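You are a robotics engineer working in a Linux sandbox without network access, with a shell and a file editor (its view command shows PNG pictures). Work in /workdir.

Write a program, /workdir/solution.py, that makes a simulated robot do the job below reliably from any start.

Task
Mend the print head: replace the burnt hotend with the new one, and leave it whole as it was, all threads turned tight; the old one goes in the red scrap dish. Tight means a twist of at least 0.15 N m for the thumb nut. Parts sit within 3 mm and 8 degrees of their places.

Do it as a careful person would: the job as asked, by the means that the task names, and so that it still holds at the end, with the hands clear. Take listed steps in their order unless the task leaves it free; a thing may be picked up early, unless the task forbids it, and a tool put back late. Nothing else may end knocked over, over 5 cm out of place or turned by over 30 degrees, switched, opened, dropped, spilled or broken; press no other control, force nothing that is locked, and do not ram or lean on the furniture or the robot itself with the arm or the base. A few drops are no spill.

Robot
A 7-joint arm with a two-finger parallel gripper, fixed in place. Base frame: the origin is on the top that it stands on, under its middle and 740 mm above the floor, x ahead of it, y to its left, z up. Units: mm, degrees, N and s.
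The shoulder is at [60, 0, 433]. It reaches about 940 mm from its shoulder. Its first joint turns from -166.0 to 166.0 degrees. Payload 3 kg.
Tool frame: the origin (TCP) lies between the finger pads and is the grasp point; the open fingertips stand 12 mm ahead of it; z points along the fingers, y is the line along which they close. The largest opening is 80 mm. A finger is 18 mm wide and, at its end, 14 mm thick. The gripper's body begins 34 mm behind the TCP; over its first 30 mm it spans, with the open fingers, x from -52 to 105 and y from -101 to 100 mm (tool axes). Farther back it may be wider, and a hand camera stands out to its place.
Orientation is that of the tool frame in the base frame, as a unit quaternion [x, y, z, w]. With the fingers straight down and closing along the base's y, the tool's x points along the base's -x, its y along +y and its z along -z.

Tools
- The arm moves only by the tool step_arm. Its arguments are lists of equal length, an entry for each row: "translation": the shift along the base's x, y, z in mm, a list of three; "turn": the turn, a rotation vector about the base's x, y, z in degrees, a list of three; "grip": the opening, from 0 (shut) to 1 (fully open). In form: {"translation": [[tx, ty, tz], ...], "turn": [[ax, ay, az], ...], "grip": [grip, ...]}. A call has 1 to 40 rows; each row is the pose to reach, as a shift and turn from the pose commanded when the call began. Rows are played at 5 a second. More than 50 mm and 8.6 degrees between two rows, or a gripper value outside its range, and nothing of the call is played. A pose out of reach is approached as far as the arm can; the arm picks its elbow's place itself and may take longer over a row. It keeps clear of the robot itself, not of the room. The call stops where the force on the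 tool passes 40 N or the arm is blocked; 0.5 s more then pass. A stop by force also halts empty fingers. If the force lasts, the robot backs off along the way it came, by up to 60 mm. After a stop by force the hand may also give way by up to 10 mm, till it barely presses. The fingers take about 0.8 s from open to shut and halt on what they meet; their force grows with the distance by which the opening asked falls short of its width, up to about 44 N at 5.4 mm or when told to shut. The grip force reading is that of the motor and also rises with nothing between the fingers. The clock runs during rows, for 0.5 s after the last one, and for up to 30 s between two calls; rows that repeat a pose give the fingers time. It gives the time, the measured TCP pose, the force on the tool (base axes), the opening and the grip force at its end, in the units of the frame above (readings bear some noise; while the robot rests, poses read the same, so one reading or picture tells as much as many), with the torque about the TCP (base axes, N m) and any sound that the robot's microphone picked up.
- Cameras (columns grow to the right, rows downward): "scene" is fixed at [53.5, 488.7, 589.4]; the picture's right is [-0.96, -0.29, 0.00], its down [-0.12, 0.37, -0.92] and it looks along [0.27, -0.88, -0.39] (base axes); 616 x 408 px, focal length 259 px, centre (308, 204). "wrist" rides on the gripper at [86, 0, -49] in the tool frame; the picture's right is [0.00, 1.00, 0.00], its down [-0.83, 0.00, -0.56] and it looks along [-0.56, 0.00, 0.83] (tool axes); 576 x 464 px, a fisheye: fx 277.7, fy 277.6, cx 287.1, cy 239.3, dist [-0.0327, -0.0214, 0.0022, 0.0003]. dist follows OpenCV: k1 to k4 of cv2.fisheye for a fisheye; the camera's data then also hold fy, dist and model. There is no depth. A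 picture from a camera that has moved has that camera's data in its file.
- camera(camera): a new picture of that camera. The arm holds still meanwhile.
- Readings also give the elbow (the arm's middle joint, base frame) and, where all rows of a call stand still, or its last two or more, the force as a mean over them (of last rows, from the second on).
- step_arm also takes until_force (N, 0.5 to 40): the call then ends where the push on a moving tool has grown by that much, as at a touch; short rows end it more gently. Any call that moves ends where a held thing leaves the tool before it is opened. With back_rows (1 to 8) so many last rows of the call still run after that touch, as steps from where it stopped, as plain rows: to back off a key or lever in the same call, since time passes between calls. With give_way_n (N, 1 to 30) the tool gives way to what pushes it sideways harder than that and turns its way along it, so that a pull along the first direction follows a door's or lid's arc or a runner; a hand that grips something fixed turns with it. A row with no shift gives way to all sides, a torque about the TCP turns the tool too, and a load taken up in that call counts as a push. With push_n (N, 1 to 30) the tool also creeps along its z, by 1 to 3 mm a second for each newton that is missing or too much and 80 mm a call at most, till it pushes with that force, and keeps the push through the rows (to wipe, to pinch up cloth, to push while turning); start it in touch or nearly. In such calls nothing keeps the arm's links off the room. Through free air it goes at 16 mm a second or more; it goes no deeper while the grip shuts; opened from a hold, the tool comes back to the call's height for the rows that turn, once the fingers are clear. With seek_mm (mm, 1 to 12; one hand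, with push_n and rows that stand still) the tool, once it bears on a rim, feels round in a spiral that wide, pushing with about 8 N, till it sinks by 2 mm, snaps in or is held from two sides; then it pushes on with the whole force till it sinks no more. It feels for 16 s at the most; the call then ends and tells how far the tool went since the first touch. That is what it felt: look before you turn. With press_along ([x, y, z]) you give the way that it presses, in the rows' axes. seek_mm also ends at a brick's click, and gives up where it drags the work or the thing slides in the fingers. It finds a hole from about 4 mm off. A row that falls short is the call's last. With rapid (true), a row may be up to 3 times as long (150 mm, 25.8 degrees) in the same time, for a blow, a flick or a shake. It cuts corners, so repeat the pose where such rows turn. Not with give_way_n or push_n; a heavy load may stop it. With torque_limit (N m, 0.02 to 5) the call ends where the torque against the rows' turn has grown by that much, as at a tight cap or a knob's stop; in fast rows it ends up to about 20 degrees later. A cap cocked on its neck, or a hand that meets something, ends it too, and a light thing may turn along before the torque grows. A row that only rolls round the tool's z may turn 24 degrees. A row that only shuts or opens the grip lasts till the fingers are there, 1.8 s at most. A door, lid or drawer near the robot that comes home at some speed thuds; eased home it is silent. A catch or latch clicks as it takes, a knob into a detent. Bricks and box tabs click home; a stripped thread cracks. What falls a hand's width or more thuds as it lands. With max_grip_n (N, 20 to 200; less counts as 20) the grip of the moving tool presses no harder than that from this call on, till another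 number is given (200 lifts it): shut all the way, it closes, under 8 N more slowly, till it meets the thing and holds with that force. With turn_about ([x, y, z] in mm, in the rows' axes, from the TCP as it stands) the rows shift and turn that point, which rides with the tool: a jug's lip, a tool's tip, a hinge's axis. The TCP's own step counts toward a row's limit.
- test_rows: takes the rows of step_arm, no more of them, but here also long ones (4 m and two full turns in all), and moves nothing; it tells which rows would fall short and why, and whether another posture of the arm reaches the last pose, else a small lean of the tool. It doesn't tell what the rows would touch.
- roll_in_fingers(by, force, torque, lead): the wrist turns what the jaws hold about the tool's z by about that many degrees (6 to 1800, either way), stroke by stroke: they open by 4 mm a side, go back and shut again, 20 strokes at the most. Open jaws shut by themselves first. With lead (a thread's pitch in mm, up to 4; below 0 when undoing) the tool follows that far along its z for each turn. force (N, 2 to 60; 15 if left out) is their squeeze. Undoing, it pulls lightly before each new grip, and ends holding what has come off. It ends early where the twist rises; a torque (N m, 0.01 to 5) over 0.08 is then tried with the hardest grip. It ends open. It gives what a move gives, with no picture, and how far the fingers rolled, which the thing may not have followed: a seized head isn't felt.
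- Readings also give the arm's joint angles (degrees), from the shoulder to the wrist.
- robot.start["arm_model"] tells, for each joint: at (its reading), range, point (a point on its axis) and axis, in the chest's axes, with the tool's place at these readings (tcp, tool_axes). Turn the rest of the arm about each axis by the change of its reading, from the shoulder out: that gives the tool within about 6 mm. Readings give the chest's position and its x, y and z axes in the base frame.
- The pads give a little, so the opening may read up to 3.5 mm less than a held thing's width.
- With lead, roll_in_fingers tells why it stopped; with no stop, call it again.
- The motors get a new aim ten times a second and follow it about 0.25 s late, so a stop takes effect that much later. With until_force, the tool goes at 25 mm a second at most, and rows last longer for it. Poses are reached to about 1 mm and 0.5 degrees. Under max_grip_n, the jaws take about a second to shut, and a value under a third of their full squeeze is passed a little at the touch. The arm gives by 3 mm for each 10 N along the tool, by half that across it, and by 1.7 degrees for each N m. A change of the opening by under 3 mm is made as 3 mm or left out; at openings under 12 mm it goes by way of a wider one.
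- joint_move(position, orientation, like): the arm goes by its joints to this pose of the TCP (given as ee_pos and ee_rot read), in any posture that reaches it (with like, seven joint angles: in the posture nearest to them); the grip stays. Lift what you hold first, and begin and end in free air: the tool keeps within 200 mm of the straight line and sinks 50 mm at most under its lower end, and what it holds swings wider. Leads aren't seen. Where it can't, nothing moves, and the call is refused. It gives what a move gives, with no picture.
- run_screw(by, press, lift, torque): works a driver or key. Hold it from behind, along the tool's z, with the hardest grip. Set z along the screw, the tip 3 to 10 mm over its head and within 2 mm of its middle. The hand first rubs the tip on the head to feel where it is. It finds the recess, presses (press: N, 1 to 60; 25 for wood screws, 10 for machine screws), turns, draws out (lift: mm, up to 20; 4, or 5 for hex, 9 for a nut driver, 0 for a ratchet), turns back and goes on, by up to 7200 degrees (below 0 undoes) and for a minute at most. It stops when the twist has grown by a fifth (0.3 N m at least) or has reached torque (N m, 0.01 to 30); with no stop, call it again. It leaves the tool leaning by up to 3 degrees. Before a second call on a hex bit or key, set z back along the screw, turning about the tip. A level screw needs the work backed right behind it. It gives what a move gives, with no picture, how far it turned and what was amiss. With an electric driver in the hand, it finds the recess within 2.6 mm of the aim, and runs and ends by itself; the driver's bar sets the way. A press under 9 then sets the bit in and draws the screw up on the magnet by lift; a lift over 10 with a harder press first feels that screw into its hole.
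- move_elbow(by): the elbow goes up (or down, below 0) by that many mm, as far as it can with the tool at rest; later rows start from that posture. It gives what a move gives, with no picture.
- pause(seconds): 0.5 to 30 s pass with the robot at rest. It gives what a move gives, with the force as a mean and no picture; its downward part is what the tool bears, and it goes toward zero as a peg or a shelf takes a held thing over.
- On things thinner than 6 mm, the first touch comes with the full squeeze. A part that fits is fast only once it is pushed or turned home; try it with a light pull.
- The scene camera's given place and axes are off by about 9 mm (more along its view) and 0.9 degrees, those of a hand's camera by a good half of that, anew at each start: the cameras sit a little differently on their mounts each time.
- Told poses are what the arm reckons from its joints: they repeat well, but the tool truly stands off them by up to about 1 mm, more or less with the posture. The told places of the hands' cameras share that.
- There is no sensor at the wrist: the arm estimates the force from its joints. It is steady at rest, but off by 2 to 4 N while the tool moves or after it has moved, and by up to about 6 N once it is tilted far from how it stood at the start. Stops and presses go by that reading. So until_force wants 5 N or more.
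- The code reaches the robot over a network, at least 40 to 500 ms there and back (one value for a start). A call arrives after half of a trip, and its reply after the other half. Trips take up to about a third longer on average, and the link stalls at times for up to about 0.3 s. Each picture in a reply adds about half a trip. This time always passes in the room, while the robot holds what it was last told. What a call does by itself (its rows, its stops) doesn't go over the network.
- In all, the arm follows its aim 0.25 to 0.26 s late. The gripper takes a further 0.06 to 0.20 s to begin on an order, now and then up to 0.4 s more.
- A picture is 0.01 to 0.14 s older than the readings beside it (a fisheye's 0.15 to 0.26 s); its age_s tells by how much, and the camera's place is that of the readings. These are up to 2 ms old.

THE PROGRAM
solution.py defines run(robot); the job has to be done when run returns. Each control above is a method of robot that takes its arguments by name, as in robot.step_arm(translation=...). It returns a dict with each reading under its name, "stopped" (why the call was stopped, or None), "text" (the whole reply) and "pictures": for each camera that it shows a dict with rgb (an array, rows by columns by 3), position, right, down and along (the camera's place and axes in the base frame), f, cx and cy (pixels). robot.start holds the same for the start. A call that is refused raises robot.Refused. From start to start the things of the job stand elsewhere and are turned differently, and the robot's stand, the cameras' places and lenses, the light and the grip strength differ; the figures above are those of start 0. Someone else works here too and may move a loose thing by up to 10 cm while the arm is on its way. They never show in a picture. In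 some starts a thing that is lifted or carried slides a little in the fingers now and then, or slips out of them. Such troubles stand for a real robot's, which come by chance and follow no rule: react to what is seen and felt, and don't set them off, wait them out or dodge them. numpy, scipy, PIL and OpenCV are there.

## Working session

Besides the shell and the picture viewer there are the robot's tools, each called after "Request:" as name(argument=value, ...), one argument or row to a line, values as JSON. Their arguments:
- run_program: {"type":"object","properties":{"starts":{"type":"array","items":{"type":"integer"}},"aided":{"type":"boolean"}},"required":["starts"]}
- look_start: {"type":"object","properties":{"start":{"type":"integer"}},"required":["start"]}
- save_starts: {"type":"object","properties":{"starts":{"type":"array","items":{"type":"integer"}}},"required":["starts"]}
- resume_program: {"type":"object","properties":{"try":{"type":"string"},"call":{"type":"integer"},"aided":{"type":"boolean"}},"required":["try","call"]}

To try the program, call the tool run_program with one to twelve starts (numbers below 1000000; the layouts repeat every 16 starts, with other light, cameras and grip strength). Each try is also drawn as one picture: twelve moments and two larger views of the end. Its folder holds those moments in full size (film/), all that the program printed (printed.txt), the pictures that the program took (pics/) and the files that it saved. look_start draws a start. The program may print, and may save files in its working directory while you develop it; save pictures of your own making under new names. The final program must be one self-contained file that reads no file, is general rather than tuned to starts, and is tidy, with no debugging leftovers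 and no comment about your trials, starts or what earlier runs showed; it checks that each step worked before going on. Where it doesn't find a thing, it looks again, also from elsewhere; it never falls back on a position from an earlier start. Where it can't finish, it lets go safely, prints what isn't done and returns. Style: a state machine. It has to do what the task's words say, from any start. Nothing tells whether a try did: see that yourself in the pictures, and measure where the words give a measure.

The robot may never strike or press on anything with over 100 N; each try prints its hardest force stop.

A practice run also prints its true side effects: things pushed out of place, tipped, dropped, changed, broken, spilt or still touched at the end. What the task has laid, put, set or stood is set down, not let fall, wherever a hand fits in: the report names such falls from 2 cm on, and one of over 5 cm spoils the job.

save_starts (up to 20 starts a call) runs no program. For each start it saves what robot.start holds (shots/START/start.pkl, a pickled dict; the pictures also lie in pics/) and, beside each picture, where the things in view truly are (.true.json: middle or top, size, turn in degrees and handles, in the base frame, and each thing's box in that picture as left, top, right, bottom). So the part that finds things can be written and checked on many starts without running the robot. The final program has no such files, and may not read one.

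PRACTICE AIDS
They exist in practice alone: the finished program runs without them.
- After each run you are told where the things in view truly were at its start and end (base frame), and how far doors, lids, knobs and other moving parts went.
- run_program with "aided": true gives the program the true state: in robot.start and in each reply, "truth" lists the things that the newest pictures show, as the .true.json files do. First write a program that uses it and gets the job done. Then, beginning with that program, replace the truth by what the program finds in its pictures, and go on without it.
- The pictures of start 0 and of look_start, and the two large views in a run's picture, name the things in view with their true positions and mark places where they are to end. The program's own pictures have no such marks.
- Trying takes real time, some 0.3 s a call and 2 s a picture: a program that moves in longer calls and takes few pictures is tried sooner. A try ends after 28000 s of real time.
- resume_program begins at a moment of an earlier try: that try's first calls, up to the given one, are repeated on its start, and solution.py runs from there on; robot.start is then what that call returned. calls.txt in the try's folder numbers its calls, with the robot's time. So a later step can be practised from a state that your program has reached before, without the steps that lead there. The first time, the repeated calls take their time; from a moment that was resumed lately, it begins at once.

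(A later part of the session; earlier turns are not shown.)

```bash
cd /workdir/dev; ls; wc -l p*.py; cat s.sh; cat build.py; cat log.py
```

```text
base.py
build.py
cal.pkl
cal0.py
cal_old.pkl
cam14.npy
cam14b.npy
cs.pkl
cs.py
cs2.py
e1.py
e10.py
e11.py
e12.py
e13.py
e2.py
e20.py
e3.py
e4.py
e5.py
e6.py
e7.py
e8.py
e9.py
ed.py
ex.py
g.py
geo.py
log.py
old_p1.py
old_p2.py
p1_shapes.py
p2_vision.py
p3_arm.py
p4_job.py
s.sh
s1.py
s2.py
shape.json
shape.py
t1.py
t2.py
t3.py
tl.py
vw.py
xb.py
  340 p1_shapes.py
  508 p2_vision.py
  157 p3_arm.py
  709 p4_job.py
 1714 total
#!/bin/bash
for d in /workdir/runs/$1*; do echo "== $d"; grep -v '^      pic' $d/log.txt | grep -v '^        \.' | grep -v '^choose\|^lift\|^    firm' | sed 's/  */ /g; s/<run_path>.//' | cut -c1-${2:-200}; done
import sys,glob,re
src=''.join(open(f).read() for f in sorted(glob.glob('/workdir/dev/p[1-9]_*.py')))
if 'final' in sys.argv: src=''.join(l for l in src.splitlines(True) if not l.rstrip().endswith('# dev'))
else: src+=open('/workdir/dev/log.py').read()
compile(src,'solution.py','exec'); open('/workdir/solution.py','w').write(src); print(len(src.splitlines()),'lines')


class Log:
    def __init__(s):
        import pickle, time
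        s.pk = pickle; s.events = []; s.saves = {}; s.n = 0; s.job = None; s.calls = 0; s.truth = None; s.clock = 0; s.file = None
        np.set_printoptions(precision=2, suppress=True, linewidth=200)
    def out(s, *a):
        if s.file is None: s.file = open("log.txt", "w")
        print(*a, file=s.file, flush=True)
    def rel(s, f, t):
        d = inverse(f) @ t; return np.round(np.r_[d[:3, 3], turn_between(np.eye(4), d)], 2)
    def note(s, *a): s.out("   ", *[round(x, 2) if isinstance(x, float) else x for x in a])
    def call(s, arm, r):
        s.calls += 1; s.clock = r.get("clock")
        snd = [l for l in r["text"].split("\n") if l.startswith("sound") or "rolled" in l]
        h = s.job.head if s.job and s.job.head is not None else np.eye(4)
        s.out("        .", s.calls - 1, s.clock, carry(inverse(h), arm.tool[:3, 3]).round(1), "yaw", round(tilt_and_yaw(inverse(h) @ arm.tool)[1]), "J3", arm.joints[2], "J7", arm.joints[6], "F", arm.force, "w", arm.width, arm.stopped[:90], *snd)
        if any(l.startswith("sound") for l in snd): s.note("SOUND", *snd)
    def picture(s, arm, p):
        s.calls += 1; s.n += 1
        d = {k: v for k, v in p.items() if k != "rgb"}
        s.events.append(dict(lens=d, tool=arm.tool, width=arm.width, mount=arm.mount, call=s.calls - 1, head=s.job.head, hold=s.job.hold, part=s.job.part and s.job.part.name, state=s.st,
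                             things={t.name: (t.frame, t.place.name, t.seat) for t in (s.job.old, s.job.dish, *s.job.stack)}))
        s.pk.dump(s.events, open("events.pkl", "wb")); s.out("      pic", s.n - 1, "call", s.calls - 1)
    def state(s, job, st):
        s.job = job; s.st = st.value; s.out(st.value, job.part.name if job.part else "", "call", s.calls - 1, "t", s.clock)
        if st.value == "choose":
            s.saves[s.calls - 1] = dict(head=job.head, mount=job.arm.mount, votes=job.ground.votes.astype(np.int16), things={t.name: (t.frame, t.place.name, t.seat) for t in (job.old, job.dish, *job.stack)})
            s.pk.dump(s.saves, open("saves.pkl", "wb"))
    def trouble(s, job, st):
        import traceback
        s.out("TROUBLE", traceback.format_exc().strip().split("\n")[-1]); return st
    def sighting(s, t, l, a, g):
        d = lambda g: (s.rel(s.job.head, g.frame), g.support, g.agreement, "" if g.sure else "UNSURE") if g else ("NONE",)
        s.note("sight", t.name, *d(g), *(("askew won; lying", *d(l)) if g is a and a else ("| askew", *d(a)) if a else ()))
    def held(s, job, v, g): s.note("held", job.part.name, s.rel(v.tool @ job.hold, g.frame), "vs usual", s.rel(v.tool @ inverse(job.part.kind.grip), g.frame), g.support, g.agreement, "" if g.sure else "UNSURE")
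    def head(s, job, sup): s.note("head", s.rel(np.eye(4), job.head), "mount", s.rel(np.eye(4), job.arm.mount), np.array(sup))
    def seat(s, job, g): s.note("seat", job.part.name, s.rel(job.part.frame, g.frame), g.support, g.agreement, "" if g.sure else "UNSURE")
    def gripped(s, job): s.note("gripped", job.part.name, s.rel(job.part.frame, job.arm.tool @ job.hold), job.arm.width, job.arm.force)
    def down(s, job, t): s.note("down", s.rel(job.head, job.arm.tool @ job.hold))
    def dropped(s, job):
        s.note("dropped at", s.rel(job.head, job.part.frame))
    def where(s, job): return s.rel(job.head @ job.part.kind.seat, job.arm.tool @ job.hold)
    def seated(s, job, goal): s.note("seated", job.part.name, s.where(job), "from goal", s.rel(goal @ job.hold, job.arm.tool @ job.hold), job.arm.force)
    def tried(s, job, goal): s.note("tried", s.rel(job.head @ job.part.kind.seat, goal @ job.hold)[[0, 1, 2, 5]], "->", s.where(job)[[0, 1, 2, 5]], job.arm.force)
    def walls(s, job, start, w): s.note("walls", np.array(w), s.where(job))
    def checked(s, job, p, g): s.note("checked", p.name, s.rel(job.head @ p.kind.seat, g.frame), g.support, g.agreement, "" if g.sure else "UNSURE")


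LOG = Log()
```

```bash
cd /workdir/dev; cat p1_shapes.py p3_arm.py
```

```text
"""Replace the burnt hotend of a print head.

The job runs as a state machine (class Job). The parts are found by their colours in the
wrist camera's pictures and measured by fitting the edges of solid models to them.
Units are mm, degrees, N and N m. A pose is a 4 x 4 matrix.
"""
import collections
import contextlib
import enum
import functools
import itertools
from dataclasses import dataclass

import cv2
import numpy as np
from scipy import ndimage
from scipy.spatial.transform import Rotation


# ---------------------------------------------------------------- poses

def pose(x=0.0, y=0.0, z=0.0, yaw=0.0, turn=None):
    """A pose from a place and a yaw, or from a place and a rotation vector."""
    matrix = np.eye(4)
    vector = (0, 0, yaw) if turn is None else turn
    matrix[:3, :3] = Rotation.from_rotvec(np.array(vector, float), degrees=True).as_matrix()
    matrix[:3, 3] = x, y, z
    return matrix


def inverse(frame):
    return np.linalg.inv(frame)


def carry(frame, points):
    """Points of a frame, in the axes that the frame is given in."""
    return np.asarray(points, float) @ frame[:3, :3].T + frame[:3, 3]


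def shifted(frame, shift):
    return pose(*shift) @ frame


def raised(frame, height):
    return shifted(frame, (0, 0, height))


def lifted_to(frame, height):
    return raised(frame, max(0.0, height - frame[2, 3]))


def nudged(frame, step, pivot):
    """A pose shifted by step[:3] and turned by step[3:] about a pivot, in outer axes."""
    return pose(*(pivot + step[:3]), turn=step[3:]) @ pose(*-pivot) @ frame


def turn_between(start, end):
    """The rotation vector, in outer axes, that turns one pose into another."""
    return Rotation.from_matrix(end[:3, :3] @ start[:3, :3].T).as_rotvec(degrees=True)


def gap_between(first, second):
    """The distance and the angle between two poses."""
    return (np.linalg.norm(first[:3, 3] - second[:3, 3]),
            np.linalg.norm(turn_between(first, second)))


def bearing(vector):
    return np.degrees(np.arctan2(vector[1], vector[0]))


def wrapped(angle):
    return (angle + 180) % 360 - 180


def lean(frame):
    """The angle between a frame's z and the vertical."""
    return np.degrees(np.arccos(np.clip(frame[2, 2], -1, 1)))


def hand_down(x, y, z, yaw):
    """The tool with its fingers down and its camera looking toward the bearing yaw."""
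    return pose(x, y, z, yaw) @ pose(turn=(0, 180, 0))


def tilt_and_yaw(tool):
    """A tool's orientation as a level rotation vector applied to a hand_down with a yaw."""
    axis = np.cross((0, 0, -1), tool[:3, 2])
    tilt = axis / max(np.linalg.norm(axis), 1e-9) * np.degrees(np.arccos(min(1, -tool[2, 2])))
    return tilt, bearing((pose(turn=-tilt) @ tool)[:3, 1]) - 90


# ---------------------------------------------------------------- solid models

COLOURS = ("none", "black", "white", "metal", "red", "orange", "yellow", "blue")
HOTEND_AXIS = 11.0
FIN_PITCH = 3.71


class Solid:
    """The convex body between two polygons with equal numbers of corners."""

    def __init__(self, colour, lower, upper, round_side=False):
        lower, upper = np.array(lower, float), np.array(upper, float)
        self.code = COLOURS.index(colour)
        self.corners = np.vstack([lower, upper])
        count = len(lower)
        spread = [0, count // 3, 2 * count // 3]
        foot, top = self._plane(*lower[spread]), self._plane(*upper[spread])
        sides = [self._plane(lower[i - 1], lower[i], upper[i]) for i in range(count)]
        self.planes = np.array(sides + [foot, top])
        self.edges = []
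        for i, side in enumerate(sides):
            self.edges += [(lower[i - 1], lower[i], side, foot, False),
                           (upper[i - 1], upper[i], side, top, False),
                           (lower[i - 1], upper[i - 1], side, sides[i - 1], round_side)]

    def _plane(self, a, b, c):
        (x, y, z), (u, v, w) = b - a, c - a
        normal = np.array([y * w - z * v, z * u - x * w, x * v - y * u])
        normal *= np.sign(normal @ (a - self.corners.mean(0))) / np.linalg.norm(normal)
        return np.append(normal, normal @ a)


def rectangle(xs, ys, z):
    return [(xs[0], ys[0], z), (xs[1], ys[0], z), (xs[1], ys[1], z), (xs[0], ys[1], z)]


def block(colour, xs, ys, zs):
    return Solid(colour, *[rectangle(xs, ys, z) for z in zs])


def ring(count):
    angles = np.arange(count) * 2 * np.pi / count
    return np.column_stack([np.cos(angles), np.sin(angles)])


def post(colour, x, y, radius, zs, count=12):
    """An upright cylinder."""
    outline = ring(count) * radius + (x, y)
    return Solid(colour, *[[(a, b, z) for a, b in outline] for z in zs], round_side=True)


def disc(colour, radius, ys, count=20):
    """A cylinder on the hotend's axis."""
    outline = ring(count) * radius + (0, HOTEND_AXIS)
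    return Solid(colour, *[[(x, y, z) for x, z in outline] for y in ys], round_side=True)


class Model:
    """Solids that move as one, with points sampled along their edges."""

    def __init__(self, solids, spacing=1.5):
        self.solids = solids
        self.corners = np.vstack([solid.corners for solid in solids])
        self.middle = (self.corners.min(0) + self.corners.max(0)) / 2
        self.radius = np.linalg.norm(self.corners - self.middle, axis=1).max()
        self.planes = np.vstack([solid.planes for solid in solids])
        self.first_planes = np.cumsum([0] + [len(solid.planes) for solid in solids[:-1]])
        self.first_corners = np.cumsum([0] + [len(solid.corners) for solid in solids[:-1]])
        samples = []
        for solid in solids:
            for a, b, left, right, round_side in solid.edges:
                length = np.linalg.norm(b - a)
                count = round(length / spacing) if length < 0.5 else max(1, int(length / spacing))
                samples += [(a + (b - a) * (i + 0.5) / count, (b - a) / length,
                             left[:3], right[:3], round_side) for i in range(count)]
        self.points, self.tangents, self.left, self.right, self.round_side = map(
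            np.array, zip(*samples))

    def hides(self, points, eye):
        """Which points cannot be seen from the eye (all in the model's axes)."""
        slope = (eye - points) @ self.planes[:, :3].T
        depth = self.planes[:, 3] - points @ self.planes[:, :3].T
        crossing = depth / np.where(np.abs(slope) < 1e-9, 1e-9, slope)
        enter = np.maximum.reduceat(np.where(slope < 0, crossing, 0), self.first_planes, 1)
        leave = np.minimum.reduceat(np.where(slope < 0, 1, crossing), self.first_planes, 1)
        return (enter < leave).any(1)

    def distance(self, points):
        """A lower bound of each point's distance to the model, negative inside."""
        outside = points @ self.planes[:, :3].T - self.planes[:, 3]
        return np.maximum.reduceat(outside, self.first_planes, 1).min(1)

    def edges_seen(self, eye):
        """The indices of the edge points that show from the eye."""
        sight = eye - self.points
        left, right = (self.left * sight).sum(1) > 0, (self.right * sight).sum(1) > 0
        index = np.flatnonzero(np.where(self.round_side, left != right, left | right))
        lifted = self.points[index] + 0.06 * (self.left[index] + self.right[index])
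        return index[~self.hides(lifted, eye)]


def gap_of_bodies(first, second):
    """The gap between two bodies, each a (model, pose) pair; it is exact up to 20 mm."""
    gap = 20.0
    for (model, frame), (other, other_frame) in ((first, second), (second, first)):
        points = carry(inverse(frame) @ other_frame, other.points)
        near = points[((points > model.corners.min(0) - gap)
                       & (points < model.corners.max(0) + gap)).all(1)]
        if len(near):
            gap = min(gap, model.distance(near).min())
        if gap <= 0:
            break
    return gap


@functools.lru_cache
def finger_model(opening):
    """Both fingers, a little oversize, in the tool's axes."""
    solids = []
    for side in (-1, 1):
        def section(inner, outer, z):
            return rectangle((-10, 10), side * (opening / 2 + np.array([inner, outer])), z)
        solids += [Solid("black", section(0, 15, 12), section(0, 15, -9)),
                   Solid("white", section(6, 15, -5), section(10, 27, -22)),
                   Solid("white", section(0, 27, -22), section(0, 27, -40))]
    return Model(solids, spacing=3)


# The gripper's body, its cable box, the camera with its stalk, and the wrist.
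PALM = Model(
    [Solid("white", rectangle((-23, 23), (-102, 102), -34), rectangle((-33, 33), (-102, 102), -130)),
     block("black", (-53, 0), (-18, 18), (-80, -34)),
     block("black", (66, 108), (-18, 18), (-85, -34)),
     block("black", (20, 70), (-8, 8), (-100, -58)),
     post("white", 0, 0, 50, (-250, -95))], spacing=6)

# A part's frame lies in the middle of its foot. The carriage's frame lies on the table,
# with y along the hotend, from the nozzle toward the clamp.
CARRIAGE = Model(
    [block("black", (-45, 45), (-42, 68), (30.5, 33.6)),
     block("white", (-7, 7), (-27, 11), (33.6, 39)),
     block("white", (-12, 12), (20.4, 25.5), (33.6, 44.2)),
     post("metal", 20, 24, 2.5, (58, 73.7)),
     post("metal", -20, 24, 2.5, (58, 64.6))]
    + [block("white", np.multiply(side, xs), ys, zs) for side in (-1, 1) for xs, ys, zs in (
        ((12.1, 27.9), (16, 32), (33.6, 58)),
        ((6.5, 12.1), (20.4, 25.5), (44.2, 55)),
        ((13.1, 16.6), (-21, 11.2), (33.6, 38.6)),
        ((16.3, 22.1), (-24.5, -20.2), (33.6, 39.2)),
        ((16.3, 22.1), (10.4, 14.7), (33.6, 39.2)))])

UNDERSIDE = Model([block("none", (-45, 45), (-43, 68), (0, 30.4)),
                   block("none", (-53, 53), (1, 25), (0, 7))], spacing=4)

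HOTEND = Model(
    [block("metal", (-9, 9), (-27.5, -16.3), (0, 18.5)), disc("metal", 3.1, (-31.8, -27.5), 8),
     disc("metal", 2, (-16.3, -13), 8), disc("red", 5, (-13, 16), 10),
     disc("red", 8, (16, 20.1)), disc("red", 6.1, (20.1, 26.1)), disc("red", 8, (26.1, 30.1)),
     disc("black", 4, (30.1, 34.1), 12)]
    + [disc("red", 11, (-13.1 + FIN_PITCH * i, -11.5 + FIN_PITCH * i)) for i in range(8)])

CLAMP = Model(
    [block("blue", (-27.9, 27.9), (-7.95, 7.95), (0.1, 10.1)),
     block("blue", (-4.7, 4.7), (-7.9, 7.9), (10.1, 16.9)),
     post("blue", -20, 0, 3.15, (10.09, 10.11)), post("blue", 20, 0, 3.15, (10.09, 10.11))],
    spacing=1.0)

NUT = Model(
    [post("yellow", 0, 0, 12.68, (2.9, 18.95), 8), post("yellow", 0, 0, 7, (0, 2.9)),
     post("black", 0, 0, 2.4, (18.95, 18.97))], spacing=0.7)

DUCT = Model(
    [block("orange", (-20.4, -16.9), (-15.1, 15.1), (0, 30.2)),
     block("orange", (16.9, 20.4), (-15.1, 15.1), (0, 30.2)),
     block("orange", (-20.4, 20.4), (-15.1, 15.1), (30.2, 32.8)),
     block("black", (-15, 15), (-15, 15), (32.8, 41.9)),
     post("white", 0, 0, 4.1, (41.9, 41.92))], spacing=1.2)

DISH_FLOOR = 4.0
DISH = Model(
    [block("red", (-63, 63), (-48, 48), (0, DISH_FLOOR))]
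    + [block("red", np.multiply(side, xs), np.multiply(side, ys), (4, 28)) for side in (-1, 1)
       for xs, ys in (((61, 69), (-50, 50)), ((-65, 65), (46, 54)))], spacing=4)
DISH_INSIDE = Model([block("red", (-54, 54), (-39, 39), (DISH_FLOOR, 22))], spacing=40)


@dataclass(frozen=True, eq=False)
class Kind:
    """What is known beforehand about a kind of thing; all is given in its own frame."""

    model: Model
    colour: str
    rests: tuple = ((0, 0, 0),)     # the turns from upright in which it lies still
    symmetry: int = 2               # how often it looks the same in a turn about its z
    seat: np.ndarray = None         # its place on the carriage
    grip: np.ndarray = None         # the tool's usual place on it
    pinches: tuple = ()             # (point, direction, width) where jaws fit, the usual first
    lookalikes: tuple = ()          # changes of pose that a fit may mistake for none

    @property
    def width(self):
        return self.pinches[0][2]

    @property
    def round(self):
        """Whether its turn about its own z is of no account."""
        return self.symmetry > 2

    def twin_nearest(self, frame, reference):
        """Of the poses that look like the frame, the one most like the reference."""
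        twins = [frame @ pose(yaw=360 * i / self.symmetry) for i in range(self.symmetry)]
        return min(twins, key=lambda twin: gap_between(twin, reference)[1])

    def misfit(self, frame, reference):
        """The distance and the angle between two poses, as far as they matter."""
        distance, angle = gap_between(self.twin_nearest(frame, reference), reference)
        return distance, lean(inverse(reference) @ frame) if self.round else angle

    def lying(self, x, y, yaw, rest=(0, 0, 0)):
        """Its pose at rest on the table, with its middle over a given point."""
        frame = pose(yaw=yaw) @ pose(turn=rest)
        middle, corners = carry(frame, self.model.middle), carry(frame, self.model.corners)
        return shifted(frame, (x - middle[0], y - middle[1], -corners[:, 2].min()))


X_AXIS, Y_AXIS, Z_AXIS = np.eye(3)

HOTEND_KIND = Kind(
    HOTEND, "red", ((0, 0, 0),), 1,
    pose(0, 0, 39), hand_down(0, 3, 16, 90),
    (((0, 3, 11), X_AXIS, 22), ((0, -7, 11), X_AXIS, 22), ((0, 0, 11), Z_AXIS, 22),
     ((0, 1, 11), Y_AXIS, 66)),
    (*[pose(y=fins * FIN_PITCH) for fins in (-1, -0.45, 0.45, 1)],
     *[pose(z=HOTEND_AXIS, turn=(0, roll, 0)) @ pose(z=-HOTEND_AXIS) for roll in (90, 180, 270)]))
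CLAMP_KIND = Kind(
    CLAMP, "blue", ((0, 0, 0), (90, 0, 0), (0, 165, 0), (0, 90, 0)), 2,
    pose(0, 24, 58), hand_down(0, 0, 17, 0),
    (((0, 0, 9), Y_AXIS, 16), ((0, 0, 6), X_AXIS, 56), ((0, 0, 8.5), Z_AXIS, 17)))
NUT_KIND = Kind(
    NUT, "yellow", ((0, 0, 0), (90, 0, 0), (180, 0, 0)), 8,
    pose(20, 24, 68), hand_down(0, 0, 18.5, 90),
    (((0, 0, 11), X_AXIS, 24), ((0, 0, 10), Z_AXIS, 20)),
    tuple(pose(yaw=yaw) for yaw in (-15, -5, 5, 15)))
DUCT_KIND = Kind(
    DUCT, "orange", ((0, 0, 0), (90, 0, 0), (0, 90, 0), (180, 0, 0)), 2,
    pose(0, -5, 34), hand_down(0, 0, 26, 90),
    (((0, 0, 23), X_AXIS, 41), ((0, 0, 32), Y_AXIS, 30)))
DISH_KIND = Kind(DISH, "red")


# ---------------------------------------------------------------- the arm

class Trouble(Exception):
    """A step has not worked."""


class Arm:
    """The robot's controls in terms of tool poses."""

    SPAN = 80.0                 # the largest opening
    REACH = 707.0               # from the shoulder to the wrist, with a little to spare
    HAND, WRIST = 207.0, 88.0   # the wrist lies this far behind the TCP, and this far aside

    def __init__(self, robot):
        self.robot = robot
        model = robot.start["arm_model"]
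        self.shoulder = np.add(robot.start["chest position"], model["point"][1])
        self.roll_middle = np.mean(model["range"][-1])
        self.roll_play = np.ptp(model["range"][-1]) / 2
        self.mount = np.eye(4)
        self.held_width = None
        self._read(robot.start)
        self.aim = self.tool
        self.lens = carry(inverse(self.tool), robot.start["pictures"]["wrist"]["position"])
        self.grip = min(1.0, self.width / self.SPAN)

    def _read(self, reply):
        turn = Rotation.from_quat(reply["ee_rot"]).as_rotvec(degrees=True)
        self.tool = pose(*reply["ee_pos"], turn=turn)
        self.width = reply["width"]
        self.force = np.array(reply["ft_force"])
        self.joints = reply["joint angles"]
        self.stopped = reply["stopped"] or ""
        LOG.call(self, reply)  # dev
        if self.held_width and self.width < self.held_width - 12:
            self.held_width, self.aim = None, self.tool
            raise Trouble("it has slipped out of the fingers")

    def look(self):
        picture = self.robot.camera(camera="wrist")["pictures"]["wrist"]
        LOG.picture(self, picture)  # dev
        return View(picture, self.tool, self.width, self.mount)

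    # -------- what the arm can do

    def bearing_of(self, tool):
        return bearing(tool[:3, 3] - self.shoulder)

    def roll_for(self, tool):
        """How far the last joint has to stand from its middle in a pose."""
        return wrapped(self.bearing_of(tool) - tilt_and_yaw(tool)[1] - self.roll_middle)

    def strain(self, tool):
        """How awkward a pose is: 0 at best, about 1 at the last joint's end, inf out of reach."""
        back = tool[:3, 3] - self.HAND * tool[:3, 2] - self.shoulder
        along = back @ tool[:3, 2]
        aside = np.linalg.norm(back - along * tool[:3, 2]) - self.WRIST
        roll = abs(self.roll_for(tool))
        if np.hypot(along, aside) > self.REACH or aside < 130 or roll > self.roll_play - 12:
            return np.inf
        return (roll / self.roll_play) ** 2

    def with_roll(self, tool, roll):
        """The pose turned about the vertical, so that the last joint stands that far from its middle."""
        return nudged(tool, np.array([0, 0, 0, 0, 0, self.roll_for(tool) - roll]), tool[:3, 3])

    def path(self, start, goal, step=40.0, unwind=False):
        """Poses on a straight line; with unwind, they turn the way that the last joint allows."""
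        (tilt, yaw), (goal_tilt, goal_yaw) = tilt_and_yaw(start), tilt_and_yaw(goal)
        shift, turn = goal[:3, 3] - start[:3, 3], 0
        if unwind:
            turn = (wrapped(self.bearing_of(goal) - self.bearing_of(start))
                    + self.joints[-1] - self.roll_middle - self.roll_for(goal))
        turn += wrapped(goal_yaw - yaw - turn)
        count = int(max(np.linalg.norm(shift) / step,
                        (abs(turn) + 1.5 * np.linalg.norm(goal_tilt - tilt)) / 8)) + 1
        return [pose(*(start[:3, 3] + part * shift), turn=tilt + part * (goal_tilt - tilt))
                @ hand_down(0, 0, 0, yaw + part * turn) for part in np.arange(1, count + 1) / count]

    # -------- moving

    def play(self, poses, **options):
        """Go through the poses; tells whether the last was reached without a stop."""
        for first in range(0, len(poses), 20):
            rows, start = poses[first:first + 20], self.aim
            self.aim = rows[-1]
            self._read(self.robot.step_arm(
                translation=[(row[:3, 3] - start[:3, 3]).tolist() for row in rows],
                turn=[turn_between(start, row).tolist() for row in rows],
                grip=[self.grip] * len(rows), **options))
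            if self.stopped:
                self.aim = self.tool
                return False
        return True

    def move(self, goal, step=40.0, **options):
        """Go straight to a pose and come to rest."""
        self._follow(self.path(self.aim, goal, step), **options)

    def travel(self, goal, **options):
        """Like move, through free air, where the arm's place shows what it is aiming at."""
        self._follow(self.path(self.aim, goal, unwind=True), **options)
        step = np.concatenate([(self.tool - self.aim)[:3, 3], turn_between(self.aim, self.tool)])
        self.aim = nudged(self.aim, 0.3 * step, self.aim[:3, 3])

    def _follow(self, path, **options):
        if not self.play(path + path[-1:], **options):
            raise Trouble(f"the arm was held up ({self.stopped})")
        if max(gap_between(self.tool, self.aim)) > 13:
            self.aim = self.tool
            raise Trouble("the arm has fallen short")

    def touches(self, goal, force, step):
        """Feel straight toward a pose; tells whether a push of that force ended the move."""
        return not self.play(self.path(self.aim, goal, step) + [goal], until_force=force)

    def settle(self, goal):
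        """Go to a nearby pose, and make up for what friction in the joints leaves over."""
        self.move(goal, step=5, until_force=12)
        for _ in range(3):
            shift, turn = (goal - self.tool)[:3, 3], turn_between(self.tool, goal)
            if (np.abs(shift) < (0.3, 0.3, 0.6)).all() and (np.abs(turn) < 0.4).all():
                break
            step = np.concatenate([0.6 * shift, 0.5 * turn])
            self.move(nudged(self.aim, step, self.aim[:3, 3]), until_force=12)

    def resists_pull(self, height):
        """Aim that much higher than the tool stands; tells whether the held thing stays put."""
        before = self.tool[2, 3]
        self.move(raised(self.aim, before + height - self.aim[2, 3]), step=1.5)
        LOG.note("pull", self.tool[2, 3] - before, self.force)  # dev
        return self.tool[2, 3] - before < 0.35 * height

    # -------- the fingers

    def open(self, width=SPAN):
        self.held_width = None
        self.grip = min(1.0, width / self.SPAN)
        self.play([self.aim] * 2)

    def shut(self, width):
        """Grip a thing of about that width."""
        self.grip = 0.0
        self.play([self.aim] * 5, max_grip_n=200)
        if not width - 4 < self.width < width + 2.5:
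            raise Trouble(f"the fingers have shut to {self.width} mm instead of {width} mm")
        self.held_width = self.width

    def roll(self, by, lead, torque):
        """Turn a nut stroke by stroke; gives the reason why the turning ended."""
        self.held_width = None
        reply = self.robot.roll_in_fingers(by=by, force=50, lead=lead, torque=torque)
        self._read(reply)
        self.aim, self.grip = self.tool, min(1.0, self.width / self.SPAN)
        return self.stopped
```

```bash
cd /workdir/dev; cat p2_vision.py
```

```text
# ---------------------------------------------------------------- pictures

OTHER = 100                 # added to the colour codes of other bodies in a painted picture


def grown(mask, pixels):
    return cv2.dilate(mask.view(np.uint8), np.ones((2 * pixels + 1,) * 2, np.uint8)).view(bool)


def middle_of(mask):
    moments = cv2.moments(mask.view(np.uint8), True)
    return np.array([moments["m10"], moments["m01"]]) / max(moments["m00"], 1)


def blobs(mask, least_area):
    """The largest patches of a mask, with small gaps closed."""
    labels, _ = ndimage.label(~grown(~grown(mask, 2), 2))
    areas = np.bincount(labels.ravel())[1:]
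    return [labels == i + 1 for i in np.argsort(-areas)[:8] if areas[i] >= least_area]


class View:
    """A wrist picture, with the pose and the opening of the tool that took it."""

    FIELD = 1.02                    # the lens shows this many radians around its axis
    PALM_X, PALM_Z = 30.0, -31.0    # the edge of the gripper's body that bounds the view

    def __init__(self, picture, tool, opening, mount):
        self.lens = picture
        self.tool = tool
        self.fingers = (finger_model(round(opening)), tool)
        self.told = np.eye(4)
        self.told[:3] = np.column_stack(
            [picture[key] for key in ("right", "down", "along", "position")])
        self.frame = self.told @ mount
        rgb = picture["rgb"].astype(np.float32)
        self.brightness = np.percentile(rgb.max(2), 70)
        self.image = cv2.GaussianBlur(rgb, (0, 0), 0.6) * np.float32(150 / max(self.brightness, 10))
        self.shape = rgb.shape[:2]

    @property
    def eye(self):
        return self.frame[:3, 3]

    def _bent(self, angle):
        k, square = self.lens["dist"], angle * angle
        return angle * (1 + square * (k[0] + square * (k[1] + square * (k[2] + square * k[3]))))

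    def project(self, points):
        x, y, z = np.moveaxis((np.asarray(points, float) - self.eye) @ self.frame[:3, :3], -1, 0)
        radius = np.maximum(np.hypot(x, y), 1e-9)
        scale = self._bent(np.minimum(np.arctan2(radius, z), 1.5)) / radius
        return np.stack([self.lens["cx"] + self.lens["f"] * x * scale,
                         self.lens["cy"] + self.lens["fy"] * y * scale], -1)

    def slopes(self, points):
        """How the points' pixels move with the points."""
        pixels = self.project(points)
        return np.stack([self.project(points + 0.01 * axis) - pixels for axis in np.eye(3)], -1) * 100

    def rays(self, pixels):
        pixels = np.asarray(pixels, float)
        x = (pixels[..., 0] - self.lens["cx"]) / self.lens["f"]
        y = (pixels[..., 1] - self.lens["cy"]) / self.lens["fy"]
        radius = np.maximum(np.hypot(x, y), 1e-9)
        angles = np.linspace(0, 1.5, 600)
        angle = np.interp(radius, self._bent(angles), angles)
        local = np.stack([x / radius * np.sin(angle), y / radius * np.sin(angle), np.cos(angle)], -1)
        return local @ self.frame[:3, :3].T

    def at_height(self, pixels, height):
        """Where the pixels' rays come down to a level plane."""
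        rays = self.rays(pixels)
        return self.eye + rays * (height - self.eye[2]) / np.minimum(rays[..., 2:], -1e-3)

    def in_field(self, points):
        """Which points lie in the picture and not behind the gripper's body."""
        sight = points - self.eye
        sight = sight / np.linalg.norm(sight, axis=-1, keepdims=True)
        pixels = self.project(points)
        eye = carry(inverse(self.tool), self.eye)
        palm_normal = self.tool[:3, :3] @ (self.PALM_Z - eye[2], 0, eye[0] - self.PALM_X)
        return ((sight @ self.frame[:3, 2] > np.cos(self.FIELD)) & (sight @ palm_normal > 0)
                & (pixels > 3).all(-1) & (pixels < np.array(self.shape[::-1]) - 4).all(-1))

    def hidden(self, points, bodies):
        """Which points lie behind the fingers or behind one of the (model, pose) bodies."""
        return behind(points, self.eye, [self.fingers, *bodies])

    def paint(self, bodies, others=()):
        """The colour codes that the bodies should show; the high and near solids come on top."""
        layers = []
        for offset, group in ((0, bodies), (OTHER, others)):
            for model, frame in group:
                corners = carry(frame, model.corners)
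                outlines = np.split((self.project(corners) * 16).astype(np.int32),
                                    model.first_corners[1:])
                low = np.minimum.reduceat(corners, model.first_corners)
                high = np.maximum.reduceat(corners, model.first_corners)
                ranks = high[:, 2] - np.linalg.norm(((low + high) / 2 - self.eye)[:, :2], axis=1) / 2
                layers += zip(ranks, [solid.code + offset for solid in model.solids], outlines)
        canvas = np.zeros(self.shape, np.uint8)
        for _, code, outline in sorted(layers, key=lambda layer: layer[0]):
            cv2.fillConvexPoly(canvas, cv2.convexHull(outline), code, shift=4)
        return canvas

    def sample(self, pixels):
        pixels = pixels.astype(np.float32)
        return cv2.remap(self.image, pixels[..., 0], pixels[..., 1], cv2.INTER_CUBIC)

    def valid(self):
        """The pixels that show the room rather than the hand or the lens's rim."""
        grid = np.dstack(np.meshgrid(np.arange(self.shape[1]), np.arange(self.shape[0])))
        return self.in_field(self.eye + self.rays(grid) * 100) & (self.paint([self.fingers]) == 0)

    def colours(self):
        """Masks of the table and of the parts' colours, judged against the table's hue."""
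        logs = cv2.GaussianBlur(np.log(self.image + 3), (0, 0), 1.0)
        red, green, blue = np.moveaxis(logs, -1, 0)
        value = np.exp(logs.max(2))
        warm, sandy = red - green, green - blue
        lit = self.valid & (value > 11)
        brown = lit & (warm > 0.05) & (warm < 0.6) & (sandy > 0.05) & (sandy < 0.75) & (value > 60)
        if brown.sum() > 2000:
            warm, sandy = warm - np.median(warm[brown]), sandy - np.median(sandy[brown])
        else:
            lit &= False
        warm -= np.minimum(5 / value, 0.16)     # in the shade, the light comes off the table
        redness, deep = warm - 0.3 * sandy, sandy < 0.18 - 5 / value
        return {
            "table": lit & (np.abs(redness) < 0.14) & (warm + sandy > -0.46) & (sandy < 0.37),
            "red": lit & (warm > 0.05) & (warm - sandy > 0.42) & deep,
            "orange": lit & (redness > 0.15) & (warm + sandy > 0.4) & ~deep,
            "yellow": lit & (redness < 0.05) & (sandy > 0.42),
            "blue": lit & (warm < -0.2) & (sandy < -0.58),
            "black": self.valid & (value < 63),
        }


def behind(points, eye, bodies):
    """Which points one of the (model, pose) bodies hides from the eye."""
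    hidden = np.zeros(len(points), bool)
    for model, frame in bodies:
        back = inverse(frame)
        hidden |= model.hides(carry(back, points), carry(back, eye))
    return hidden


# ---------------------------------------------------------------- fitting models to edges

EDGE_NOISE = 1.0            # pixels; generous, as neighbouring edge points err together


def find_edges(view, points, tangents, reach):
    """Search across projected model edges for edges in the picture.

    Gives each edge's offset in pixels, its weight (0 where none was found), and how the
    offset changes when the point moves.
    """
    slopes = view.slopes(points)
    along = np.einsum("nij,nj->ni", slopes, tangents)
    length = np.linalg.norm(along, axis=1)
    along /= np.maximum(length, 1e-9)[:, None]
    across = np.column_stack([-along[:, 1], along[:, 0]])
    steps = np.arange(-reach - 1, reach + 1.01, 0.25)
    line = view.project(points)[:, None] + across[:, None] * steps[None, :, None]
    profile = sum(view.sample(line + side * along[:, None]) for side in (-1, 0, 1)) / 3
    contrast = np.linalg.norm(profile[:, 4:] - profile[:, :-4], axis=2)
    before, middle, after = contrast[:, :-2], contrast[:, 1:-1], contrast[:, 2:]
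    steps = steps[3:-3]
    merit = ((middle >= before) & (middle > after)) * middle * np.exp(-(steps / reach) ** 2 / 0.72)
    best = np.arange(len(points)), merit.argmax(1)
    bend = np.minimum(before[best] - 2 * middle[best] + after[best], -1e-6)
    offset = steps[best[1]] + 0.125 * (before[best] - after[best]) / bend
    found = (merit[best] > 0) & (middle[best] > 6) & (length > 0.25 * np.median(length))
    weight = found * np.minimum(1, middle[best] / 20)
    return np.where(found, offset, 0), weight, np.einsum("ni,nij->nj", across, slopes)


def match_edges(view, bodies, others, reach):
    """The bodies' edge points that show in a view, with what find_edges gives for them."""
    points, tangents = [], []
    for i, (model, frame) in enumerate(bodies):
        index = model.edges_seen(carry(inverse(frame), view.eye))
        own = carry(frame, model.points[index])
        shown = view.in_field(own) & ~view.hidden(own, [*bodies[:i], *bodies[i + 1:], *others])
        points.append(own[shown])
        tangents.append(model.tangents[index][shown] @ frame[:3, :3].T)
    points = np.vstack(points)
    if not len(points):
        return points, np.zeros(0), np.zeros(0), points
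    return points, *find_edges(view, points, np.vstack(tangents), reach)


def match_patches(view, bodies, reach):
    """Like match_edges, for the middles of the coloured patches: rough, but from afar."""
    painted = view.paint(bodies)
    points, offsets = [], []
    for colour in ("yellow", "blue", "orange"):
        expected = (painted == COLOURS.index(colour)) & view.valid
        seen = view.colours[colour] & grown(expected, reach)
        if expected.sum() > 30 and seen.sum() > 0.25 * expected.sum():
            points.append(view.at_height(middle_of(expected), 68))
            offsets.append(middle_of(seen) - middle_of(expected))
    points = np.reshape(points, (-1, 3))
    return (np.repeat(points, 2, 0), np.ravel(offsets), np.ones(2 * len(points)),
            view.slopes(points).reshape(-1, 3))


def robust_step(rows, offsets, weights, stiffness, drift, reach):
    """A weighted least squares step that ignores stray edges and respects a prior."""
    step = np.zeros(rows.shape[1])
    for _ in range(6):
        trust = (weights / EDGE_NOISE) ** 2 / (1 + ((offsets - rows @ step) / (reach / 4)) ** 2)
        step = np.linalg.solve(rows.T @ (rows * trust[:, None]) + np.diag(stiffness),
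                               rows.T @ (trust * offsets) - stiffness * drift)
    return step


def support_of(rows, offsets, weights, step):
    """The share of a model's visible edges that the picture confirms after a step."""
    return np.sum((weights > 0) * np.exp(-((offsets - rows @ step) / 0.8) ** 2)) / max(len(rows), 30)


def align(views, model, frame, slack, others, axes=np.eye(3)):
    """Fit a model's pose to the edges in some views; gives the pose and its support.

    The slack tells how far it may shift along the axes and turn about them.
    """
    stiffness, drift = 1 / np.square(slack), np.zeros(6)
    for reach in (4, 3, 2, 1.5, 1.5):
        matches = [match_edges(view, [(model, frame)], others, reach) for view in views]
        points, offsets, weights, slopes = map(np.concatenate, zip(*matches))
        pivot = carry(frame, model.middle)
        rows = np.hstack([slopes @ axes, np.radians(np.cross(points - pivot, slopes)) @ axes])
        step = robust_step(rows, offsets, weights, stiffness, drift, reach)
        frame = nudged(frame, np.concatenate([axes @ step[:3], axes @ step[3:]]), pivot)
        drift += step
    return frame, support_of(rows, offsets, weights, step)


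def whole_head(head):
    """The bodies of the assembled print head."""
    kinds = (HOTEND_KIND, CLAMP_KIND, NUT_KIND, DUCT_KIND)
    return [(CARRIAGE, head)] + [(kind.model, head @ kind.seat) for kind in kinds]


def calibrate(views, head):
    """Fit the whole head's pose and the camera's seat on the hand to several views together.

    Each view may also be a little off in place, as the arm is. Gives the head, the camera's
    true pose in its told one, and the views' edge support.
    """
    count = 12 + 3 * len(views)
    slack = [20, 20, 0.01, 0.01, 0.01, 20] + [5, 5, 5, 0.7, 0.7, 0.7] + [0.15] * (count - 12)
    stiffness, drift, mount = 1 / np.square(slack), np.zeros(count), np.eye(4)
    for reach in (40, 30, 20, 10, 8, 6, 5, 4, 3, 2, 2, 1.5, 1.5):
        blocks = []
        for number, view in enumerate(views):
            own = slice(12 + 3 * number, 15 + 3 * number)
            view.frame = shifted(view.told @ mount, drift[own])
            points, offsets, weights, slopes = (
                match_patches(view, whole_head(head), reach) if reach > 10
                else match_edges(view, whole_head(head), [], reach))
            rows = np.zeros((len(points), count))
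            rows[:, :3], rows[:, own] = slopes, -slopes
            rows[:, 3:6] = np.radians(np.cross(points - head[:3, 3], slopes))
            rows[:, 6:9] = -slopes @ view.frame[:3, :3]
            rows[:, 9:12] = -np.radians(np.cross(points - view.eye, slopes)) @ view.frame[:3, :3]
            blocks.append((rows, offsets, weights))
        step = robust_step(*map(np.concatenate, zip(*blocks)), stiffness, drift, reach)
        head = nudged(head, step[:6], head[:3, 3])
        mount = mount @ pose(*step[6:9], turn=step[9:12])
        drift += step
    for view in views:
        view.frame = view.told @ mount
    return head, mount, [support_of(*part, step) for part in blocks]


# ---------------------------------------------------------------- finding things

def share(mask, region):
    return np.count_nonzero(mask & region) / max(np.count_nonzero(region), 1)


def spot_head(view):
    """The rough pose of the assembled head, or None. A drawing of it has no table round it."""
    best, best_score = None, 0.4
    for blob in blobs(view.colours["yellow"], 30):
        nut = view.at_height(middle_of(blob), NUT_KIND.seat[2, 3] + NUT.middle[2])
        if np.linalg.norm(nut - view.eye) > 700:
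            continue
        for yaw in range(0, 360, 6):
            head = pose(*nut[:2], 0, yaw) @ pose(*-NUT_KIND.seat[:2, 3])
            painted = view.paint(whole_head(head))
            shares = [share(view.colours[colour], painted == COLOURS.index(colour))
                      for colour in ("yellow", "blue", "orange", "black")]
            around = grown(painted > 0, 16) & ~grown(painted > 0, 6) & view.valid
            score = np.prod(shares) ** 0.25 * min(1, share(view.colours["table"], around) / 0.5)
            if score > best_score:
                best, best_score = head, score
    return best


def agreement(views, kind, frame, others):
    """How well the colours in the views agree with a thing in a pose, from 0 to 1."""
    code = COLOURS.index(kind.colour)
    hits = faults = 0
    for view in views:
        painted, seen = view.paint([(kind.model, frame)], others), view.colours[kind.colour]
        body = (painted > 0) & (painted < OTHER) & view.valid
        expected = (painted == code) & view.valid
        missing = expected & ~seen
        stray = seen & grown(body, 25) & ~expected & ~grown(painted == code + OTHER, 4)
        hits += np.count_nonzero(expected & seen)
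        faults += (np.count_nonzero(missing) - 0.7 * np.count_nonzero(missing & view.colours["black"])
                   + np.count_nonzero(stray)
                   + 0.5 * np.count_nonzero(body & ~expected & view.colours["table"]))
    return hits / max(hits + faults, 60)


def climb(views, kind, frame, steps, others, axes=np.eye(3)):
    """Move a pose along the axes, and turn it about them, while the colours agree better."""
    score = agreement(views, kind, frame, others)
    moves = [sign * row for row in np.diag(steps) if row.any() for sign in (1, -1)]
    for scale in (1, 1, 0.5, 0.5, 0.25, 0.25):
        for move in moves:
            step = scale * np.concatenate([axes @ move[:3], axes @ move[3:]])
            for _ in range(6):
                moved = nudged(frame, step, carry(frame, kind.model.middle))
                moved_score = agreement(views, kind, moved, others)
                if moved_score <= score + 1e-3:
                    break
                frame, score = moved, moved_score
    return frame


@dataclass
class Sighting:
    """A pose in which a thing was seen, and how well its edges and colours bear that out."""

    frame: np.ndarray
    support: float
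    agreement: float

    @property
    def merit(self):
        """All else being equal, a thing is taken to be upright."""
        return self.support + self.agreement + 0.1 * (lean(self.frame) < 30)

    @property
    def sure(self):
        return self.support + self.agreement > 0.85 and (self.agreement > 0.5 or self.support > 0.6)


def best_fit(views, kind, starts, slack, others, axes=np.eye(3)):
    """The best of the edge fits from several first guesses, and from poses that look alike."""
    def best_from(guesses):
        fits = [align(views, kind.model, guess, slack, others, axes) for guess in guesses]
        return max((Sighting(frame, support, agreement(views, kind, frame, others))
                    for frame, support in fits), key=lambda sighting: sighting.merit)

    best = best_from(starts)
    changes = kind.lookalikes if slack != FIRM or kind.round else ()
    for _ in range(3 if changes else 0):
        rival = best_from([best.frame @ change for change in changes])
        if rival.merit < best.merit + 0.01:
            break
        best = rival
    return best


def likelier(plain, unusual):
    """Of two sightings or Nones, the plain one, unless the other fits much better."""
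    return unusual if plain is None or unusual and unusual.merit > plain.merit + 0.12 else plain


LEVEL = (5, 5, 0.3, 0.05, 0.05, 10)     # the slack of a thing that lies on a known surface
LOOSE = (4, 4, 4, 8, 8, 8)              # of a thing that may lie any way
FIRM = (1, 1, 0.4, 0.3, 0.3, 0.5)       # of a thing that sits as expected, in the tool's axes
SLID = (3, 1, 3, 1, 8, 1.5)             # of a thing that has slid between the fingers


def fit_near(views, kind, expected, others, slack):
    """The sighting of a thing that should have an expected pose, but may have left it."""
    axes = views[0].tool[:3, :3]
    firm = best_fit(views, kind, [expected], FIRM, others, axes)
    rough = climb(views, kind, expected, 0.6 * np.where(np.greater(slack, 2), slack, 0), others, axes)
    moved = best_fit(views, kind, [expected, rough], slack, others, axes)
    LOG.note("firm", LOG.rel(expected, firm.frame), firm.support, firm.agreement, "moved", LOG.rel(expected, moved.frame), moved.support, moved.agreement)  # dev
    return likelier(firm, moved)


def is_bare(view, place, bodies):
    """Whether a view shows nothing but table round a place, as far as the bodies let it."""
    points = place + np.vstack([np.column_stack([radius * ring(24), np.zeros(24)])
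                                for radius in (8, 16, 24, 32, 40, 48)])
    points = points[view.in_field(points) & ~view.hidden(points, bodies)]
    column, row = np.round(view.project(points)).astype(int).T
    return len(points) > 50 and view.colours["table"][row, column].mean() > 0.93


def shows_scrap(view, dish):
    """Whether the burnt hotend's dark block shows on the red floor of the dish."""
    floor = view.paint([(DISH_INSIDE, dish)]) > 0
    scale = view.lens["f"] / np.linalg.norm(view.eye - dish[:3, 3])
    dark = view.colours["black"] & ~view.colours["red"] & ~view.colours["orange"]
    return bool(blobs(floor & dark, 70 * scale ** 2))


def patches_of(view, kind, others):
    """The patches of a kind's colour that no other known body accounts for."""
    taken = grown(view.paint(others) == COLOURS.index(kind.colour), 4)
    return blobs(view.colours[kind.colour] & ~taken, 40)


def spot_lying(views, kind, others, expected):
    """The best sighting of a thing at rest on the table, or None; the last view leads."""
    view, guesses = views[-1], []
    for blob, rest in itertools.product(patches_of(view, kind, others), kind.rests):
        height = carry(kind.lying(0, 0, 0, rest), kind.model.middle)[2]
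        place = view.at_height(middle_of(blob), height)
        distance = np.linalg.norm(place - view.eye)
        area = np.count_nonzero(blob) * (distance / view.lens["f"] / kind.model.radius) ** 2
        if distance > 800 or not 0.15 < area < 4:
            continue
        for yaw in range(0, 360 if any(rest) else 360 // kind.symmetry, 15):
            frame = kind.lying(*place[:2], yaw, rest)
            own = view.paint([(kind.model, frame)]) == COLOURS.index(kind.colour)
            frame = shifted(frame, place - view.at_height(middle_of(own), height))
            guesses.append((agreement([view], kind, frame, others), frame))
    guesses.sort(key=lambda guess: -guess[0])
    guesses = guesses[:4] + [guess for guess in guesses[4:] if lean(guess[1]) < 5][:1]
    starts = [climb(views, kind, frame, (3, 3, 0, 0, 0, 6), others)
              for score, frame in guesses if score > 0.25]
    if expected is not None and lean(expected) < 25:
        starts.append(kind.lying(*carry(expected, kind.model.middle)[:2], bearing(expected[:3, 0])))
    return best_fit(views, kind, starts, LEVEL, others) if starts else None


def spot_askew(views, kind, others):
    """The best sighting of a thing in any pose, where its patches in two views meet; or None."""
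    eyes = np.array([view.eye for view in views])
    sights = [[view.rays(middle_of(blob)) for blob in patches_of(view, kind, others)[:3]] for view in views]
    places = []
    for rays in map(np.array, itertools.product(*sights)):
        lengths = np.linalg.lstsq(rays.T * (1, -1), eyes[1] - eyes[0], rcond=None)[0]
        ends = eyes + rays * lengths[:, None]
        if np.linalg.norm(ends[0] - ends[1]) < 14 and -10 < ends[:, 2].mean() < 105 and max(lengths) < 450:
            places.append(ends.mean(0))
    tilts = [(0, 0, 0), (180, 0, 0)] + [(*(angle * axis), 0) for angle in (45, 90, 135) for axis in ring(8)
                                        if bearing(axis) % 360 < 360 / kind.symmetry - 1]
    guesses = [pose(*place, yaw) @ pose(turn=tilt) @ pose(*-kind.model.middle)
               for place in places[:2] for tilt in tilts for yaw in range(0, 360, 30)]
    for keep, steps in ((10, (4, 4, 4, 12, 12, 12)), (4, (2, 2, 2, 6, 6, 6))):
        guesses.sort(key=lambda frame: -agreement(views, kind, frame, others))
        guesses = [climb(views, kind, frame, steps, others) for frame in guesses[:keep]]
    return best_fit(views, kind, guesses, LOOSE, others) if guesses else None


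class Ground:
    """A map of the table: where it is bare, and where something unknown stands on it."""

    CELL = 5.0
    HALF = 110

    def __init__(self, centre):
        self.corner = centre[:2] - self.HALF * self.CELL
        cells = np.dstack(np.mgrid[:2 * self.HALF, :2 * self.HALF]) * self.CELL + self.corner
        self.points = np.dstack([cells, np.zeros(cells.shape[:2])])
        self.votes = np.zeros(cells.shape[:2], int)
        self.to_foreign = self.to_rim = np.zeros(cells.shape[:2])

    def add(self, view, bodies):
        shown = view.in_field(self.points)
        shown &= np.linalg.norm(self.points - view.eye, axis=2) < 2.2 * view.eye[2]
        column, row = np.round(view.project(self.points[shown])).astype(int).T
        table = view.colours["table"]
        known = grown((view.paint([], bodies) > 0) | view.colours["red"], 8)
        self.votes[shown] += (~grown(~table, 1))[row, column]
        self.votes[shown] -= 2 * (view.valid & ~table & ~known)[row, column]
        foreign = ndimage.binary_opening(self.votes < 0, np.ones((6, 6)))
        self.to_foreign = self._distance_to(self._distance_to(foreign) <= 60) + 60
        self.to_rim = self._distance_to(~ndimage.binary_closing(self.votes > 0))

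    def _distance_to(self, mask):
        """Each cell's distance to a mask, negative inside it."""
        if not mask.any():
            return np.full(mask.shape, self.HALF * self.CELL)
        return self.CELL * (ndimage.distance_transform_edt(~mask)
                            - ndimage.distance_transform_edt(mask))

    def _read(self, field, points):
        cells = (np.atleast_2d(points)[:, :2] - self.corner) / self.CELL
        return ndimage.map_coordinates(field, cells.T, order=1, mode="nearest")

    def room(self, point):
        """How far the bare table reaches round a point."""
        return self._read(self.to_rim, point)[0]

    def gap(self, points):
        """The points' least distance to the unknown things, which are low or lean away."""
        overhang = 0.3 * np.maximum(points[:, 2] - 65, 0)
        return np.min(self._read(self.to_foreign, points) + overhang)
```

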